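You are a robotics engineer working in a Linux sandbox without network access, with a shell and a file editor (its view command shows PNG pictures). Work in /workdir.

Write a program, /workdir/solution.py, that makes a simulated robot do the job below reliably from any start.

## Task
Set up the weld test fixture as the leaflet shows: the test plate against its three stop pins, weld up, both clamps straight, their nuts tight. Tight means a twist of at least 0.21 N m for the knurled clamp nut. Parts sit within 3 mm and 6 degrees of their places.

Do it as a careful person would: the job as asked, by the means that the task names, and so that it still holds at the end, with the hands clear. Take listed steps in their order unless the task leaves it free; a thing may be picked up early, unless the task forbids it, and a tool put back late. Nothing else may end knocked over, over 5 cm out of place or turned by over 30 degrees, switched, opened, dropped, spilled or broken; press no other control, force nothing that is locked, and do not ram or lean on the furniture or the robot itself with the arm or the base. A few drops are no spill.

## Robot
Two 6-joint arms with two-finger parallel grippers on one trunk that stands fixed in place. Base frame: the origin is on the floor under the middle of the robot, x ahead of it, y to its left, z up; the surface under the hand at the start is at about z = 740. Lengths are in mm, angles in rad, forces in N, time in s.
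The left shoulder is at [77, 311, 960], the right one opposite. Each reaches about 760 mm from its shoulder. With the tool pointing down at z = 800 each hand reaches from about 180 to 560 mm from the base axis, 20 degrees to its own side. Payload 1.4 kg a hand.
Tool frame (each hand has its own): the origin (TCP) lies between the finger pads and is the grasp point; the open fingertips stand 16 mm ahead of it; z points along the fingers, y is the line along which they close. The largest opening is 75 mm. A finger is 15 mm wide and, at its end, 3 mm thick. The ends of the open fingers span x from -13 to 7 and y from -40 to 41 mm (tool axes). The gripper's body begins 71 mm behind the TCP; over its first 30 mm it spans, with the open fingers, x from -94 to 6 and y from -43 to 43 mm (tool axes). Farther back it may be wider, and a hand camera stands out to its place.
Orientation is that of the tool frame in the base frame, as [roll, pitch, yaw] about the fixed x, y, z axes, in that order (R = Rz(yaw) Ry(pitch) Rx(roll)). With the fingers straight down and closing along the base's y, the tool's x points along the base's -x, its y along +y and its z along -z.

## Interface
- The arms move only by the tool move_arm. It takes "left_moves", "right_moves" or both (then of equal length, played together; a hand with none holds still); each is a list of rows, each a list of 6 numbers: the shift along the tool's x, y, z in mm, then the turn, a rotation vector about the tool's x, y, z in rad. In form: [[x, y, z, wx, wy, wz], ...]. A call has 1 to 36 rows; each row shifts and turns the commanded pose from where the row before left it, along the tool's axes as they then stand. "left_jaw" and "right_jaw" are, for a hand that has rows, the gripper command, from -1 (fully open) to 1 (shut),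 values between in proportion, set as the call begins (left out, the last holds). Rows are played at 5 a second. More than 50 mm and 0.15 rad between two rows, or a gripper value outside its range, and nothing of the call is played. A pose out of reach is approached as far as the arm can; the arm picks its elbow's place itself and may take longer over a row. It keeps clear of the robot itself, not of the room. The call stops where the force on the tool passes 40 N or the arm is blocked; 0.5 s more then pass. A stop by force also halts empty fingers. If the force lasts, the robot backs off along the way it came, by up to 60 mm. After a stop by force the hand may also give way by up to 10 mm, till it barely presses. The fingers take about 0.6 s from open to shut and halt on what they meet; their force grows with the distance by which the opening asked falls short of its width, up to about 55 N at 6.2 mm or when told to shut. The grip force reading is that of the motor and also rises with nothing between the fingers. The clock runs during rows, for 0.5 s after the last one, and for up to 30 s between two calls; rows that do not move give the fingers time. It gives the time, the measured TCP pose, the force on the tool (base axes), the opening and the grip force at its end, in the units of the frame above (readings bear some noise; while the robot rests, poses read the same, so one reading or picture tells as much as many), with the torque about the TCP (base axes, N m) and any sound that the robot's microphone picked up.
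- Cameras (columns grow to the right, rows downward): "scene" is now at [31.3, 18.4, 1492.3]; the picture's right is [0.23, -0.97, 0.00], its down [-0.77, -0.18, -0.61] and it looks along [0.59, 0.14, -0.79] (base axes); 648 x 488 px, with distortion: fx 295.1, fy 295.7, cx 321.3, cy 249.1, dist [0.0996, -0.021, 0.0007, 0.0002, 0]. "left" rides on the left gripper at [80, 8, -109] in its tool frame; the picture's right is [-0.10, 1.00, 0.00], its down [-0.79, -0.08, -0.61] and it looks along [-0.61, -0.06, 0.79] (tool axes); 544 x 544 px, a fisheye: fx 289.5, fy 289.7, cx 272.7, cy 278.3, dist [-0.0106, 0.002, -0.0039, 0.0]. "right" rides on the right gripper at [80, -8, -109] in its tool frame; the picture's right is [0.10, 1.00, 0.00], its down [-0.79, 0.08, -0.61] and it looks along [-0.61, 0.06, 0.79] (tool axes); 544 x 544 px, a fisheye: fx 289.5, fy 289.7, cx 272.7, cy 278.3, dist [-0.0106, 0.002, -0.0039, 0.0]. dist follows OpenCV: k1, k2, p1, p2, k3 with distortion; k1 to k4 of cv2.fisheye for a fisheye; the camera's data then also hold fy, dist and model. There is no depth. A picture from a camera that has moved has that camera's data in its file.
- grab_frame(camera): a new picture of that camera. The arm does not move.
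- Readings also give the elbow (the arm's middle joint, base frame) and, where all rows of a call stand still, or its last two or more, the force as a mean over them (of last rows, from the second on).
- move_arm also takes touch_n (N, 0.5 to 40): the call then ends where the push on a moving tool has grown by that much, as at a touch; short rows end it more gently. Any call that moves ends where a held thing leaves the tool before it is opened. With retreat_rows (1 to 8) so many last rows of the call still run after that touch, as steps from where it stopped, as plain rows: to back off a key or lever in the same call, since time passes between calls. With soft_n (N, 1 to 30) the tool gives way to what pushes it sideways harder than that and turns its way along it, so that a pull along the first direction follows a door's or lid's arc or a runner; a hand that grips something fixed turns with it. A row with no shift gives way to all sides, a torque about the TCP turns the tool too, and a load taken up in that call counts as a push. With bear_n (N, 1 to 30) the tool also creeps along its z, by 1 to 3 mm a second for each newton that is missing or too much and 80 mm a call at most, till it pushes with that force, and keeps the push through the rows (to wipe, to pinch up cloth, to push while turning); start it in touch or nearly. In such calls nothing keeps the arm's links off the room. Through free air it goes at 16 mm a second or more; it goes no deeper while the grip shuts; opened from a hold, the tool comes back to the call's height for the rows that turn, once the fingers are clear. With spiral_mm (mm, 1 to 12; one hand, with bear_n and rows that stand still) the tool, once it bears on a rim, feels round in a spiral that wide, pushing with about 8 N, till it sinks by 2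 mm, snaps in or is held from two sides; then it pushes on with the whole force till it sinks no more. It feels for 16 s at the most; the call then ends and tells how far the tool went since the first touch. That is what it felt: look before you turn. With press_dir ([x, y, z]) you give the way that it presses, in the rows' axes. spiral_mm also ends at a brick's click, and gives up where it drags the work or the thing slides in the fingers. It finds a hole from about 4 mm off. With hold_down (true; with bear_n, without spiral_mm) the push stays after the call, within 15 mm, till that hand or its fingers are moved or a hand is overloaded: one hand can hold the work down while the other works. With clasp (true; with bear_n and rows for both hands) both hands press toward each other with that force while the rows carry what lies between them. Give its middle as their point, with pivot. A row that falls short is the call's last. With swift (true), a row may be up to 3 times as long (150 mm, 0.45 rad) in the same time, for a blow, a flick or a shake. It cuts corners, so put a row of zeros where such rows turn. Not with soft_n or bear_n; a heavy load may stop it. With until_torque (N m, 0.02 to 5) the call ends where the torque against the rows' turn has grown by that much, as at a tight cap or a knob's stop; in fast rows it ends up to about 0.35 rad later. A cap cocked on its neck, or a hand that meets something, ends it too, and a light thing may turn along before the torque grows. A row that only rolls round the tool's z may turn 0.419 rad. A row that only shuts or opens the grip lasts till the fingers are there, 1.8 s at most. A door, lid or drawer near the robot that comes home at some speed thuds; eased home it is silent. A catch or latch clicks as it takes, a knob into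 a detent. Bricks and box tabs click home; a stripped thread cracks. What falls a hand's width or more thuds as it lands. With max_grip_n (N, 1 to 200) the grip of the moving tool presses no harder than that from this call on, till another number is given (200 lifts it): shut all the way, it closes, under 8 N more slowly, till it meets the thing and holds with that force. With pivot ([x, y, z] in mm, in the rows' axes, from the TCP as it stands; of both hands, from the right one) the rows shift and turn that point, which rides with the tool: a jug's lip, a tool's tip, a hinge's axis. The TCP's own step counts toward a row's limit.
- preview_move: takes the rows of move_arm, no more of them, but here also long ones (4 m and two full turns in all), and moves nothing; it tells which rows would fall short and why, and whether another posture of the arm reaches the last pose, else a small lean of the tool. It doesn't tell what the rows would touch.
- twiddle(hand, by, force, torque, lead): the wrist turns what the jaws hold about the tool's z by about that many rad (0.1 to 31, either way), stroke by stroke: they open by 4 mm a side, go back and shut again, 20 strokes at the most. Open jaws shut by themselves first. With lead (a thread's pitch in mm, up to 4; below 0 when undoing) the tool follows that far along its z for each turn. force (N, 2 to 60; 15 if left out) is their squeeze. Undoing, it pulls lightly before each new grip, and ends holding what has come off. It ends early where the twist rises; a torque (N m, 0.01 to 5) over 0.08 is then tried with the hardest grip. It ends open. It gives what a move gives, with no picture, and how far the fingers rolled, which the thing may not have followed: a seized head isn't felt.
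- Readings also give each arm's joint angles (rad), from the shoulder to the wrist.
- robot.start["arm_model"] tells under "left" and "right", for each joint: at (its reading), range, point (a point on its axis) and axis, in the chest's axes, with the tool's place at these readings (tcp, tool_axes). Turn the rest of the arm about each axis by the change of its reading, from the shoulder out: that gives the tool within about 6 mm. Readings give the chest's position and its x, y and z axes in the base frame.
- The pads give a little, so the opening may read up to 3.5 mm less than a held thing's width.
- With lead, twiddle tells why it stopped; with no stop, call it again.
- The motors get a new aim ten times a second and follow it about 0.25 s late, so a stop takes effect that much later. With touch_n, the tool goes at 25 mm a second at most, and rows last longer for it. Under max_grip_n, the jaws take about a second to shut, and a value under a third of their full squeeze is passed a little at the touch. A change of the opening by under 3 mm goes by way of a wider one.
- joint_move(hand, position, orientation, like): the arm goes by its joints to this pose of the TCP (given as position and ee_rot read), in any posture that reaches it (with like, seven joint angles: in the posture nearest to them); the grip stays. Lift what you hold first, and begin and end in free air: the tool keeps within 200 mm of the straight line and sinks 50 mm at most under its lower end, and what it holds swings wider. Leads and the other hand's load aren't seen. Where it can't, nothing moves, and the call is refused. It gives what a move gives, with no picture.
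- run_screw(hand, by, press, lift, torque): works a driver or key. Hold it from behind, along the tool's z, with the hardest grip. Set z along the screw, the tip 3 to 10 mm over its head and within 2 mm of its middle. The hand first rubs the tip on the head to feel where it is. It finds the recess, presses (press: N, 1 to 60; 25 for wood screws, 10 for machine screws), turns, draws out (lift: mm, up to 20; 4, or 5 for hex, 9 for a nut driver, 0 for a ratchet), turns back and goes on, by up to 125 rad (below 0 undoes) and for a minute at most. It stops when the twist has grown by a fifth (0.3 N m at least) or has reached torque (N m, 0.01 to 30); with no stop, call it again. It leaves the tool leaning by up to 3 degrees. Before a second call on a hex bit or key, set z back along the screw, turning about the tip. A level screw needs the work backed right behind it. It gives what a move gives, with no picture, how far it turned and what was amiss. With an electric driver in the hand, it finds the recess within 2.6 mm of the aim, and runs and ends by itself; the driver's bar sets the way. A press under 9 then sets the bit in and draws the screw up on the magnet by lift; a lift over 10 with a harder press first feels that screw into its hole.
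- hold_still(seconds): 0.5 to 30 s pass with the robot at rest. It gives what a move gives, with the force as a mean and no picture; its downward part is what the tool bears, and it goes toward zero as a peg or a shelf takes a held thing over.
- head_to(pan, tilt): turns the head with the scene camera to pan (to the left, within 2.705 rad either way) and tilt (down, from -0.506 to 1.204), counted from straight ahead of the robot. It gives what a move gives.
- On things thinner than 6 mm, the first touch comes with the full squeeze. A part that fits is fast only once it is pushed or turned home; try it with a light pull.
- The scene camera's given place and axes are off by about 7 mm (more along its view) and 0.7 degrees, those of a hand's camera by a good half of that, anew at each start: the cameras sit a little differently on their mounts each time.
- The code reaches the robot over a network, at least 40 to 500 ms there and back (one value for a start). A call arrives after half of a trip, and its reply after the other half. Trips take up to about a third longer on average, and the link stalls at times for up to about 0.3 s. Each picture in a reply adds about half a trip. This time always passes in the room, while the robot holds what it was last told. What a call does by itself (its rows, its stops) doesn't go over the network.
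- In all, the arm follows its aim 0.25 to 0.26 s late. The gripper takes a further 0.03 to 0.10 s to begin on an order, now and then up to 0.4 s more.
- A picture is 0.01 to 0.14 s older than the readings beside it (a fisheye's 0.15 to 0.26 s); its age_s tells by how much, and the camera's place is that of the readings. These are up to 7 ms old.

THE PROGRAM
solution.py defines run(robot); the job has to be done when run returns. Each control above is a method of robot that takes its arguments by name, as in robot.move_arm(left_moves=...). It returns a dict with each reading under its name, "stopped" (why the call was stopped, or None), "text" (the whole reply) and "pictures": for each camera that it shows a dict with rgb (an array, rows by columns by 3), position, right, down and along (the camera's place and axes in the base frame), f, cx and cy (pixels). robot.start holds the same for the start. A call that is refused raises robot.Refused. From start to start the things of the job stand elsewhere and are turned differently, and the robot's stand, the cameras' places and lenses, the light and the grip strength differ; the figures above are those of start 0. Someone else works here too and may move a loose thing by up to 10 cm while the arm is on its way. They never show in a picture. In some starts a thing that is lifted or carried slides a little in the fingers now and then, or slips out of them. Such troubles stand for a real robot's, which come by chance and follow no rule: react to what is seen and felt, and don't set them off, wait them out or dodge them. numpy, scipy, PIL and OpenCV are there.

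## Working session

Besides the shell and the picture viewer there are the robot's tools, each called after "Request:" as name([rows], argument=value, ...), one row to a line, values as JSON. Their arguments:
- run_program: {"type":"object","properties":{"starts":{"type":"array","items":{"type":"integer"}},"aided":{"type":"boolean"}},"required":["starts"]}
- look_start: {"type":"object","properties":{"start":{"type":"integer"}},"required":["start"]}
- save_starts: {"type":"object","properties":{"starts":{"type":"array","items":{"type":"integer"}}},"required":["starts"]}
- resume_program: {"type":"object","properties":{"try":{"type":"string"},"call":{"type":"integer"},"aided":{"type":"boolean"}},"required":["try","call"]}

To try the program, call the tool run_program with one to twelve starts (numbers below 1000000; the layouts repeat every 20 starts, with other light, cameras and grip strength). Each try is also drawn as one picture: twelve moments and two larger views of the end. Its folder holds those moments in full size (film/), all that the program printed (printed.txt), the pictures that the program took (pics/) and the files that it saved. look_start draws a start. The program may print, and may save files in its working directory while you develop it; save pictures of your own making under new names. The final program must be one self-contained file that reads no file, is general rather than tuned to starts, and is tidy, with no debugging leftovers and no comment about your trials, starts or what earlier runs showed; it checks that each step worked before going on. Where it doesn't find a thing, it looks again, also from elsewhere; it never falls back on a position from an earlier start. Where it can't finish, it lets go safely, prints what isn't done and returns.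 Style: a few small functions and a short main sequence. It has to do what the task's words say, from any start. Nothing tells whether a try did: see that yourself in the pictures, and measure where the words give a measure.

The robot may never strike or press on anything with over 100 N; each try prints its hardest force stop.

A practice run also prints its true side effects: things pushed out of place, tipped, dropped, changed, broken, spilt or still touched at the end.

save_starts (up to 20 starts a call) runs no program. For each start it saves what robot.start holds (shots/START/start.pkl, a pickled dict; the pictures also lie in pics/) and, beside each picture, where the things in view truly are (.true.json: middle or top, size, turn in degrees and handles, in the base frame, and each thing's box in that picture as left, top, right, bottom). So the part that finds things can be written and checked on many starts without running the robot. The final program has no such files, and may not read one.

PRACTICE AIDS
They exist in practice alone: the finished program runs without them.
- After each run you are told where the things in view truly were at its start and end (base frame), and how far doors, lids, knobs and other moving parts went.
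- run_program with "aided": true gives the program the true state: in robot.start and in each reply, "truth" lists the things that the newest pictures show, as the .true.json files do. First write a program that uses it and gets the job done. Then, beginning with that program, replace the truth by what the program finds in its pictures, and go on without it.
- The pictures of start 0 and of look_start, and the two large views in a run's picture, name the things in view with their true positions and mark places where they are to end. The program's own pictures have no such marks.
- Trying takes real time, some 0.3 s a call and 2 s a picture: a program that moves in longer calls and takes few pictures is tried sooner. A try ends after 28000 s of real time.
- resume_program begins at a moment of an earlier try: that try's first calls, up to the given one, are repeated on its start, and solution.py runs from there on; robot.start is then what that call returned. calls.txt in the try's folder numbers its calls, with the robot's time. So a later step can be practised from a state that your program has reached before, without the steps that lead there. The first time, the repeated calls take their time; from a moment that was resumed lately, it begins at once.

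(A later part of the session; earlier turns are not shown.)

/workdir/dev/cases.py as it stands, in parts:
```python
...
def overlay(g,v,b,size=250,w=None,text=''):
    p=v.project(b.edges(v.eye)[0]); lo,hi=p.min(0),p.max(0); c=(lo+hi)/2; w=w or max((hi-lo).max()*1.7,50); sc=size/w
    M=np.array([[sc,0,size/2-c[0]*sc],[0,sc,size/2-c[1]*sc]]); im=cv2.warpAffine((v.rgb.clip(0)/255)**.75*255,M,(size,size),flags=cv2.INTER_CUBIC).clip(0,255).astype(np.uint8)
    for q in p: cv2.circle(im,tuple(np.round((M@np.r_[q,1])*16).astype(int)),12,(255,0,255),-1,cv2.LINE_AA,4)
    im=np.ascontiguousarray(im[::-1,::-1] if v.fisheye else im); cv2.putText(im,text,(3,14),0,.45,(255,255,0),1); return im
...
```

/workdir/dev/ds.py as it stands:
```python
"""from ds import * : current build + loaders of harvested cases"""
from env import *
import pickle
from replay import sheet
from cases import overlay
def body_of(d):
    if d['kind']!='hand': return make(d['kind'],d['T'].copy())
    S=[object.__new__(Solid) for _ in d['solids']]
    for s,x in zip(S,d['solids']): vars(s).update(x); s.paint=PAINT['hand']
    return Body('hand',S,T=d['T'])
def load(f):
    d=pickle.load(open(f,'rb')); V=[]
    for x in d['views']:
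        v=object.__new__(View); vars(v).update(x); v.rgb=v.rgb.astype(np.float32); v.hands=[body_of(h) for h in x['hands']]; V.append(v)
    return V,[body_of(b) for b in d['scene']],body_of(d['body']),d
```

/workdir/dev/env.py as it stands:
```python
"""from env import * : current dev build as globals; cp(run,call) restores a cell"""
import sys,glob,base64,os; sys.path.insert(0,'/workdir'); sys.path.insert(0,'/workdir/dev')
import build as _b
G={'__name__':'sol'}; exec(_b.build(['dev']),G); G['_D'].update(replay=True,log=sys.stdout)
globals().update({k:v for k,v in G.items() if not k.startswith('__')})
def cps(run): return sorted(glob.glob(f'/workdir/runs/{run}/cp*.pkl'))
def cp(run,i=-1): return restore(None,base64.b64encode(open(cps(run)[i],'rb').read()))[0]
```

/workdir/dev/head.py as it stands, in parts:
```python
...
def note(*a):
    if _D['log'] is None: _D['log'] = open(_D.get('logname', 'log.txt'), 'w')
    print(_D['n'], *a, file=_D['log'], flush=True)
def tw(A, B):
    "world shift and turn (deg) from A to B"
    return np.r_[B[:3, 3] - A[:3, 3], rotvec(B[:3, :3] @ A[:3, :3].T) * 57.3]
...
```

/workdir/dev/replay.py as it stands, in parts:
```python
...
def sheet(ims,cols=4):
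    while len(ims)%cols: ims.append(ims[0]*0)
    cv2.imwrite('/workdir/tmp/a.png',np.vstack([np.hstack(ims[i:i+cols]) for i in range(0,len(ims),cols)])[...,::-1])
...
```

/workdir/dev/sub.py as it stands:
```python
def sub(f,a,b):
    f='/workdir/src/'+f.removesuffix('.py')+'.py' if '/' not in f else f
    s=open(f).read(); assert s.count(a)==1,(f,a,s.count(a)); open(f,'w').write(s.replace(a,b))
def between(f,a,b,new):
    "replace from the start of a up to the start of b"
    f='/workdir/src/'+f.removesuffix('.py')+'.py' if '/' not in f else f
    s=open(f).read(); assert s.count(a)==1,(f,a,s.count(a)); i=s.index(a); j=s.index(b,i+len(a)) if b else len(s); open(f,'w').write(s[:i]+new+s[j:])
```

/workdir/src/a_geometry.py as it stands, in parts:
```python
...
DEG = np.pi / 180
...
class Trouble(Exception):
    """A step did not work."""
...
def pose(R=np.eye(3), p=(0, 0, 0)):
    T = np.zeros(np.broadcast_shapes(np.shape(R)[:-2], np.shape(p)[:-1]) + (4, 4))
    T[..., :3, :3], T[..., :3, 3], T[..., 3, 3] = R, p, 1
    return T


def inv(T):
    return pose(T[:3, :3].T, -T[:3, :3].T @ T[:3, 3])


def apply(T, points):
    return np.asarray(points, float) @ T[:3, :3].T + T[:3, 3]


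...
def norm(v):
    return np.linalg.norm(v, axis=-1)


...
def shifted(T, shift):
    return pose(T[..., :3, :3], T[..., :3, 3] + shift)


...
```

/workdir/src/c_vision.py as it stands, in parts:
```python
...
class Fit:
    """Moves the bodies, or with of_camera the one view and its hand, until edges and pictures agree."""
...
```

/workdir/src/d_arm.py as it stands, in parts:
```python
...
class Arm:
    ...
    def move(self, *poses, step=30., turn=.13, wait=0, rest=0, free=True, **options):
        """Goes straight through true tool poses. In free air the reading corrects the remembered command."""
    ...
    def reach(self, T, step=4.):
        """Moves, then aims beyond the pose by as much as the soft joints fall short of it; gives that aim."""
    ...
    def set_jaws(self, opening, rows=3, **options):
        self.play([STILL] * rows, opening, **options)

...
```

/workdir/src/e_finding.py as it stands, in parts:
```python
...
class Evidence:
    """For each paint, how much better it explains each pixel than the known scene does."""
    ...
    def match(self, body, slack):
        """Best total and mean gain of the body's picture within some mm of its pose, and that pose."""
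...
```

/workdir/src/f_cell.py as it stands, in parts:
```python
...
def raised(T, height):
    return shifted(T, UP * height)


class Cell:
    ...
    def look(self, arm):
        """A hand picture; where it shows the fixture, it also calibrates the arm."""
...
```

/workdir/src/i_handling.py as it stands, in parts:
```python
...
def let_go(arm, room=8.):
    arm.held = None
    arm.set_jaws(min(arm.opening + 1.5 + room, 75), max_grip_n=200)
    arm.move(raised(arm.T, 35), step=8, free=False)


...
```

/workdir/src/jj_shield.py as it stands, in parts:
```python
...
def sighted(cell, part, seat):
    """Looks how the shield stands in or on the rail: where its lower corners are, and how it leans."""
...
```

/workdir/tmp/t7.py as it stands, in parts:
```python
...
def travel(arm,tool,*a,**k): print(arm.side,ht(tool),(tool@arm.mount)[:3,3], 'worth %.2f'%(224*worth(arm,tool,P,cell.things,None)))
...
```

```bash
cd /workdir && python3 - <<'E'
import sys; sys.path.insert(0,'dev')
from sub import *
between('jj_shield','    tool = astride if norm(arm.T','def turn_back','''    tool, balance = astride if norm(arm.T[:3, 3] - astride[:3, 3]) < 15 else None, .7 * DEG
    for attempt in range(30):
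        ends, lean = sighted(cell, part, seat)
        riding, across = ends[:, 2].max() > 5, apply(inv(seat), part.middle)[1]
        if tool is None:
            if not riding and abs(lean) < 2.6 * DEG and abs(across) < 2.4:
                return
            balance = np.clip(balance - np.sign(lean) * .4 * DEG, -1.5 * DEG, 2 * DEG)
            cell.travel(arm, raised(astride, 25), opening + 20)
            cell.look(arm)
            tool = arm.reach(astride)
            arm.set_jaws(opening + 2)
        elif riding:
            slide = seat[:3, 0] * np.sign(ends[0, 2] - ends[1, 2]) * (abs(ends[:, 0].mean()) + 4)
            arm.move(shifted(tool, slide), step=1.5, wait=3, opening=1.5, free=False)
            #D note("  slid", slide, tw(tool, arm.T), arm.opening, arm.force)
            arm.move(tool, step=3, wait=3, opening=opening + 4, free=False)
        elif abs(lean - balance) > (.6 + .02 * attempt) * DEG:
            tool = shifted(tool, seat[:3, 1] * np.clip(50 * (lean - balance), -2.5, 2.5))
            arm.move(tool, step=1, free=False)
        else:
            let_go(arm, 18)
            tool = None
    raise Trouble("the shield does not stand plumb in its slot")


''')
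E
cat > tmp/p1.py <<'E'
import sys; sys.path.insert(0,'dev')
from ds import *
G['note']=lambda *a:None
ims=[]
for f in sorted(glob.glob('tmp/ds/pin_*')):
    V,S,b,d=load(f); b.T=d['T']
    fit=Fit(V,[b],S,np.repeat([.5,.02],3),frame=pose(p=b.middle)); g=[Evidence(v,S).match(b,1)[1] for v in V]
    t='%s %s q%.2f s%.2f n%d g%.2f %.2f'%(f[11:-4].replace('start',''),b.kind,d['q'],fit.share,fit.count,*g)
    if d['q']<.33:
        print(t); ims+=[overlay(G,v,b,size=160,text=x) for v,x in zip(V,(t[:19],t[t.index(' q'):t.index(' g')]))]
sheet(ims,10)
E
export OMP_NUM_THREADS=1 OPENBLAS_NUM_THREADS=1; sleep 200; time python3 tmp/p1.py;  grep -E "^0" tmp/harvest.log | wc -l
```

```text
011_10_0165 button q0.30 s0.86 n70 g0.44 0.24
011_10_0229 pin q0.32 s0.37 n37 g0.85 0.81
011_10_0246 pin q-0.00 s0.27 n26 g0.17 -0.19
011_10_0260 pin q0.00 s0.00 n0 g-0.00 -0.00
011_16_0279 pin q-0.04 s0.33 n31 g-0.42 0.21
011_16_0321 pin q0.00 s0.40 n8 g0.72 0.39
011_18_0801 washer q0.26 s0.65 n104 g0.42 0.35
011_18_0862 washer q0.15 s0.47 n53 g0.45 0.20
011_18_0877 washer q0.14 s0.72 n109 g0.33 0.07
011_18_0889 washer q0.24 s0.38 n51 g0.60 0.66
011_18_0949 washer q0.18 s0.50 n21 g0.01 0.57
011_18_0979 washer q-0.01 s0.20 n27 g0.32 -0.39
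011_18_1002 washer q0.12 s0.74 n111 g0.30 0.02
011_21_0117 button q0.27 s0.84 n68 g0.40 0.23
011_21_0399 post q-0.05 s0.15 n17 g-0.98 0.31
011_21_0914 washer q0.28 s0.73 n118 g0.40 0.37
011_21_0969 washer q0.27 s0.64 n103 g0.48 0.35
011_22_0408 pin q0.00 s0.48 n10 g0.61 0.17
011_22_0422 pin q0.00 s0.34 n11 g0.45 0.44
011_22_0876 washer q0.25 s0.65 n96 g0.46 0.32
011_22_0938 washer q0.27 s0.70 n90 g0.37 0.42
011_22_0953 washer q0.27 s0.67 n90 g0.40 0.38
011_22_0968 washer q0.32 s0.77 n99 g0.38 0.46
011_22_0983 washer q0.29 s0.67 n80 g0.40 0.39
011_23_0089 button q0.00 s0.00 n0 g-0.00 -0.00
011_23_0097 button q-0.00 s0.00 n0 g-0.81 -0.68
011_23_0105 button q-0.00 s0.14 n12 g0.39 -0.44
011_23_0142 button q-0.03 s0.33 n27 g0.43 -0.61
011_23_0165 button q0.32 s0.90 n89 g0.45 0.27
011_23_0416 button q0.00 s0.00 n0 g-0.00 -0.00
011_23_0424 button q-0.00 s0.00 n0 g-0.86 -0.87
020_60_0613 washer q0.25 s0.58 n92 g0.43 0.41
020_62_0145 button q0.03 s0.91 n93 g0.05 0.03
020_62_0169 button q0.12 s0.17 n14 g0.51 0.82
020_62_0221 button q0.15 s0.22 n17 g0.62 0.73
020_62_0252 button q0.05 s0.94 n96 g0.08 0.03
020_62_0269 button q0.04 s0.93 n94 g0.03 0.05
020_62_0293 button q0.10 s0.17 n15 g0.49 0.72
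020_62_0346 button q0.13 s0.26 n18 g0.54 0.65
020_62_0377 button q0.08 s0.89 n89 g0.07 0.09
32
real	1m56.995s
user	1m6.985s
sys	0m6.027s
```

View /workdir/tmp/a.png

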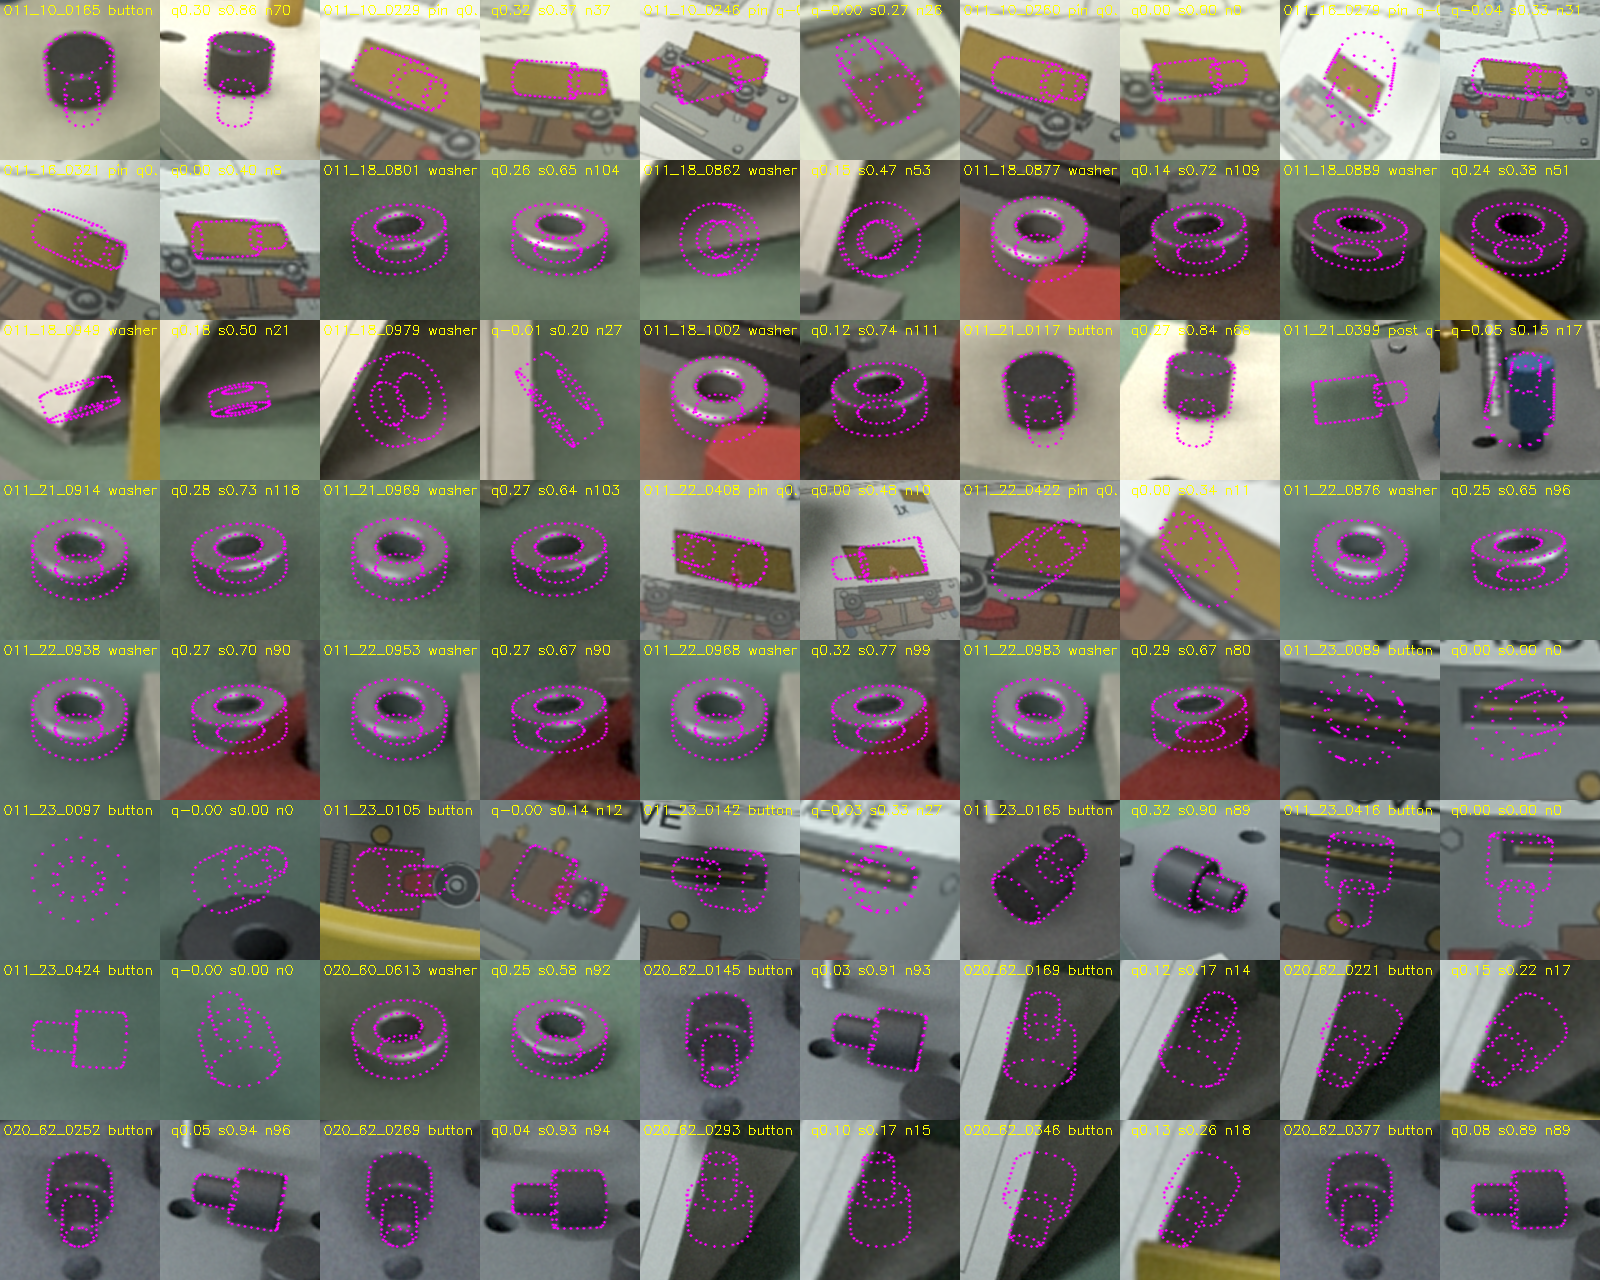

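```bash
cd /workdir && wc -l src/*.py && cat src/e_finding.py
```

```text
   102 src/a_geometry.py
   187 src/b_models.py
   162 src/c_vision.py
   255 src/d_arm.py
   132 src/e_finding.py
   157 src/f_cell.py
   111 src/g_survey.py
   141 src/h_planning.py
   203 src/i_handling.py
    78 src/ii_dislodging.py
   133 src/j_steps.py
   195 src/jj_shield.py
   125 src/k_main.py
  1981 total
# ---------------------------------------------------------------- finding things

def in_work_area(points):
    return (np.abs(points[..., 0] - 530) < 290) & (np.abs(points[..., 1]) < 520) & (points[..., 2] < BENCH_Z + 75)


def surface_points(view, rays, depth):
    return view.eye + rays * np.minimum(depth, (BENCH_Z - view.eye[2]) / np.minimum(rays[:, 2], -1e-3))[:, None]


class Evidence:
    """For each paint, how much better it explains each pixel than the known scene does."""

    def __init__(self, view, scene, grounds=("bench", "base", "hole", "label", "black", "wood", "bore", "rust", "weld", "red")):
        self.view, self.scene, self.stride = view, [*scene, *view.hands], 2 if view.fisheye else 1
        rgb = (cv2.GaussianBlur(view.rgb, (3, 3), 0) if view.fisheye else view.rgb)[::self.stride, ::self.stride]
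        shape = rgb.shape[:2]
        pixels = np.stack(np.mgrid[:shape[0], :shape[1]][::-1], -1).reshape(-1, 2) * self.stride
        rays = view.rays(pixels)
        depth, paint = cast(view.eye, rays, self.scene)
        points = surface_points(view, rays, depth)
        usable = view.shows(pixels) & (paint < PAINT["hand"])
        area = usable & in_work_area(points) & np.isin(paint - paint % 2, [PAINT[name] for name in grounds])
        self.rays, self.points = rays.reshape(*shape, 3), points.reshape(*shape, 3)
        self.depth, self.usable, self.area, paint = (a.reshape(shape) for a in (depth, usable, area, paint))
        bare = self.area & (paint == PAINT["bench"])
        self.logs = np.log(rgb * PALETTE[PAINT["bench"]] / (np.median(rgb[bare], 0) + 1 if bare.any() else 80) + 8)
        self.known = np.maximum(self.likelihood(PAINT["bench"]), -.5)
        for p in np.unique(paint):
            near = cv2.dilate((paint == p).astype(np.uint8), np.ones((3, 3))) > 0
            self.known[near] = np.maximum(self.known[near], self.likelihood(p, near))
        self.maps = {}

    def likelihood(self, paint, where=slice(None)):
        usual = np.log(PALETTE[paint] + 8)
        miss = self.logs[where] - usual
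        light = miss.mean(-1)
        tint = .028 + .8 / np.exp(usual.mean()) + .14 * norm(usual - usual.mean()) * (paint != PAINT["bench"])
        shade = np.where(light < 0, .7 if paint == PAINT["bench"] else .45, .42 if paint % 2 else .33)
        return -.5 * (light / shade) ** 2 - 4 * np.log1p((norm(miss - light[..., None]) / tint) ** 2 / 8) - 2 * np.log(tint)

    def gain(self, paint):
        if paint not in self.maps:
            self.maps[paint] = (np.tanh((self.likelihood(paint) - self.known) / 3) * self.usable).astype(np.float32)
        return self.maps[paint]

    def match(self, body, slack):
        """Best total and mean gain of the body's picture within some mm of its pose, and that pose."""
        middle, pixels = body.middle, self.view.project(apply(body.T, np.vstack([s.corners for s in body.solids])))
        pad = int(slack * self.view.focal[0] / max(norm(middle - self.view.eye), 100) / self.stride) + 1
        (x0, y0), (x1, y1) = np.clip(np.array([pixels.min(0), pixels.max(0) + 3]) / self.stride, 0, self.depth.shape[::-1]).astype(int)
        if x1 <= x0 or y1 <= y0:
            return 0., 0., body.T
        depth, paint = (a.reshape(y1 - y0, -1) for a in cast(self.view.eye, self.rays[y0:y1, x0:x1].reshape(-1, 3), [body]))
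        seen = (depth < self.depth[y0:y1, x0:x1] + slack) & self.usable[y0:y1, x0:x1]
        total = -1e-4 * norm(np.mgrid[-pad:pad + 1, -pad:pad + 1].T)
        for p in np.unique(paint[seen]):
            total += cv2.matchTemplate(np.pad(self.gain(p), pad)[y0:y1 + 2 * pad, x0:x1 + 2 * pad],
                                       (seen & (paint == p)).astype(np.float32), cv2.TM_CCORR)
        shift = (np.array(np.unravel_index(total.argmax(), total.shape))[::-1] - pad) * self.stride
        ray = self.view.rays(self.view.project(middle) + shift)
        found = self.view.eye + ray * (middle[2] - self.view.eye[2]) / min(ray[2], -.05)
        return total.max(), total.max() / max(seen.sum(), .6 * np.isfinite(depth).sum(), 1), shifted(body.T, (found - middle) * (1, 1, 0))

    def spots(self, body, count):
        """Places on the grounds where the body's main colour gathers."""
        solid = body.solids[0]
        scale = self.view.focal[0] / np.median(norm(self.points[self.area] - self.view.eye)) / self.stride
        heat = np.maximum(self.gain(solid.paint), self.gain(solid.paint + 1)).clip(0) * self.area
        size = max(.35 * solid.radius * scale, 1.2)
        heat = cv2.GaussianBlur(heat, (0, 0), size) - cv2.GaussianBlur(np.maximum(heat, .6 * (self.known < 3)), (0, 0), 3 * size)
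        for _ in range(count):
            y, x = np.unravel_index(heat.argmax(), heat.shape)
            if heat[y, x] > .04:
                yield self.points[y, x]
            cv2.circle(heat, (int(x), int(y)), int(3 * size) + 1, 0., -1)

    def find(self, body, rests):
        """Looks for the body, in any of some resting poses, all over the picture; gives the best quality and pose."""
        results, before = [(0., None)], body.T
        for spot in self.spots(body, 7):
            matches, ray = [], unit(spot - self.view.eye)
            for rest in rests:
                middle = apply(rest, body.solids[0].middle)
                body.T = shifted(rest, spot + (ray * middle[2] / ray[2] - middle) * (1, 1, 0))
                matches.append(self.match(body, 4 + .5 * body.solids[0].radius))
            body.T = best_of(matches)[2]
            _, gain, body.T = self.match(body, 4)
            if gain > best_of(results)[0]:
                fit = Fit([self.view], [body], self.scene, np.array([3, 3, 0, 0, 0, .08]), frame=pose(p=body.T[:3, 3]))
                if fit.count > 4 and in_work_area(body.T[:3, 3]) and gap(body.middle, self.scene) > 1:
                    results.append((self.match(body, 1)[1] * fit.share, body.T))
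        body.T = before
        #D note("  find", body.kind, [("%.2f" % q, T[:2, 3].round()) for q, T in results[1:]])
        return best_of(results)


def meeting_point(eyes, points):
    """Where the lines of sight from some eyes through some points come nearest to each other."""
    across = [np.eye(3) - .998 * np.outer(ray, ray) for ray in unit(np.subtract(points, eyes))]
    return np.linalg.solve(sum(across), sum(a @ p for a, p in zip(across, points)))


def pin_down(views, scene, body, rests):
    """Finds how a body lies or leans near its present place, from two views; gives the quality of the match."""
    evidence, random = [Evidence(view, scene) for view in views], np.random.default_rng(0)
    solid, start, may_sink = body.solids[0], body.middle, 14 if body.kind == "shield" else 2

    def tried(R, point, slack):
        body.T = pose(R, point - R @ solid.middle)
        totals, _, poses = zip(*(e.match(body, slack) for e in evidence))
        point = meeting_point([view.eye for view in views], [apply(T, solid.middle) for T in poses])
        outline = (solid.points[::3] - solid.middle) @ R.T + point
        room = min(outline[:, 2].min() - BENCH_Z + 2, gap(outline, scene) + may_sink)
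        return sum(totals) / (1 + (max(-room, room - 16, 0) / (5 + 2 * slack)) ** 2), R, point

    def refined(R, point, boldness):
        for turn, slack in ((.4, 9), (.25, 5), (.15, 3), (.15, 3), (.08, 2), (.04, 1)):
            turns = [np.zeros(3), *random.normal(size=(14 * boldness, 3)) * turn]
            merit, R, point = best_of(tried(rot(t) @ R, point, slack) for t in turns)
        body.T = pose(R, point - R @ solid.middle)
        for spread in (2.5, 1.2):
            fit = Fit(views, [body], scene, np.repeat([spread, .7 * spread / solid.radius], 3), frame=pose(p=point))
        quality = (fit.count > 12) * fit.share * np.mean([e.match(body, 1)[1] for e in evidence])
        return merit * fit.share * (1 - .08 * boldness), quality, body.T

    seeds = sorted((tried(rest[:3, :3], start, 10 + .4 * solid.radius) for rest in rests), key=lambda seed: -seed[0])
    _, quality, body.T = best_of(refined(R, point, boldness) for _, R, point in seeds[:6] for boldness in (0, 1))
    #D note("  pin down", body.kind, "%.2f" % quality, body.middle, body.T[:3, 2] * 100)
    return quality
```

```bash
cd /workdir && cat src/k_main.py
```

```text
# ---------------------------------------------------------------- getting over mishaps

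def tumbles(part):
    """The ways in which a dropped part may lie on a level face."""
    def lying(x, y, span):
        return spun(resting(part, rot((x * DEG, y * DEG, 0))), span, 18)

    if part.kind in ROUND:
        return lying(0, 0, 2) + lying(0, 180, 2) + lying(0, 90, 360)
    span = 360 if part.kind == "clamp" else 180
    return lying(0, 0, span) + lying(90, 0, span) * (part.kind != "plate")


def is_there(cell, part):
    """Looks at where the part seems to be from two sides, and if it is there, learns how it lies."""
    points = patch_of(part.middle, .8 * part.solids[0].radius)
    first = look_closely(cell, points)
    quality = pin_down([first, look_closely(cell, points, first.eye)], cell.without(part), part, tumbles(part))
    if part.kind in ("clamp", "washer", "shield") and part.T[2, 2] < 0:
        part.T = turned(part.T, part.T[:3, 0] * np.pi, part.middle)  # these are the same either way up
    return quality > .17


def find_again(cell, part, seat):
    """Looks for a part where it was, at its seat, and then all over the bench, however it may have come to lie."""
    views, refuted, last_seen, rest = [], [], part.T, part.T if part.last_rest is None else part.last_rest
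    cell.things = cell.without(part)
    views.append(look_closely(cell, patch_of((*last_seen[:2, 3], BENCH_Z + BLOCK), 70)))
    for part.T in (rest, seat):
        if norm(part.T[:2, 3] - last_seen[:2, 3]) < 25 and refit(cell, views, [part], 3., 2.) > .7:
            return cell.things.append(part)
    part.holder = None
    for view in itertools.chain(views, overviews(cell)):
        quality, T = Evidence(view, cell.things + refuted).find(part, tumbles(part))
        if quality > .1:
            part.T = T
            refuted.append(make(part.kind, T))
            if is_there(cell, part):
                #D note("  FOUND", part.T[:3, 3], part.T[:3, 2] * 100)
                return cell.things.append(part)
    part.T = last_seen
    raise Trouble(f"the {part.kind} is not to be found")


def is_at(seat, part):
    """Whether the part lies so near its seat that the second half of its step can bring it home."""
    across, above, lean = dict(plate=(15, 2.8, 3), nut=(3, 12, 8), shield=(10, 10, 9)).get(part.kind, (2.8, 2.8, 9))
    offset = part.T[:3, 3] - seat[:3, 3]
    return part.T[2, 2] > np.cos(lean * DEG) and norm(offset[:2]) < across and -2.8 < offset[2] < above


def free_hands(cell, keep=None):
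    for arm in cell.arms:
        if arm.held and arm.held.kind != keep:
            put_aside(cell, arm)
        elif not arm.held and arm.T[2, 3] < BENCH_Z + 110:
            let_go(arm)


def recover(cell, part, seat):
    """Gets the hands free and the places of things known again; tells whether the part is at its seat."""
    free_hands(cell, keep="shield")
    if cell.right.held:
        return False
    find_moved(cell, *([] if part.holder else [part]))
    find_again(cell, part, seat)
    return is_at(seat, part)


def do_step(cell, kind, place, put, finish):
    part, seat = next(b for b in cell.without(*cell.placed) if b.kind == kind), cell.fixture.T @ place
    #D note("STEP", kind, place[:3, 3])
    for attempt in range(ATTEMPTS):
        try:
            if not (attempt and recover(cell, part, seat)):
                put(cell, part, seat)
            finish(cell, part, seat)
            #D note("  RESULT", kind, tw(seat, part.T))
            return cell.placed.append(part)
        except (Trouble, cell.robot.Refused) as trouble:
            print(f"Trying again: {trouble}.")
            #D note("TROUBLE", trouble, [f.name for f in _tb.extract_tb(trouble.__traceback__)])
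    raise Trouble(f"the {kind} could not be set")


# ---------------------------------------------------------------- the job

ATTEMPTS = 7
#D ATTEMPTS = 5
STEPS = [*((kind, flat(*hole), set_round, check_round) for kind in PEGS for hole in HOLES[kind]),
         ("plate", flat(0, 0, 14, np.pi / 2), set_plate, seat_plate),
         *(("clamp", flat(0, side * STUD_Y, 26, -side * np.pi / 2), set_clamp, straighten) for side in (1, -1)),
         *(("washer", flat(0, side * STUD_Y, 38), set_round, check_round) for side in (1, -1)),
         *(("nut", flat(0, side * STUD_Y, 46), set_round, tighten) for side in (1, -1)),
         ("shield", flat(SLOT_X, 0, 0, np.pi / 2), set_shield, seat_shield)]


def assemble(cell):
    for step in STEPS[len(cell.placed):]:
        do_step(cell, *step)
        #D checkpoint(cell, step[0])
    for stand, home in cell.displaced.items():
        turn_back(cell, stand, home)


def clear_hands(cell):
    for action in (free_hands, lambda c: c.park(c.right), lambda c: c.park(c.left)) * 2:
        with contextlib.suppress(Trouble, cell.robot.Refused):
            action(cell)


def run(robot):
    #D cell = restore(robot, RESUME)[0] if RESUME else Cell(robot); """
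    cell = Cell(robot)
    #D """
    try:
        #D if not RESUME: survey(cell); checkpoint(cell, "survey")
        #D """
        survey(cell)
        #D """
        assemble(cell)
        print("The fixture is set up.")
    except (Trouble, robot.Refused) as trouble:
        print(f"Stopped: {trouble}. Not done:", ", ".join(step[0] for step in STEPS[len(cell.placed):]) or "tidying up")
    clear_hands(cell)
```

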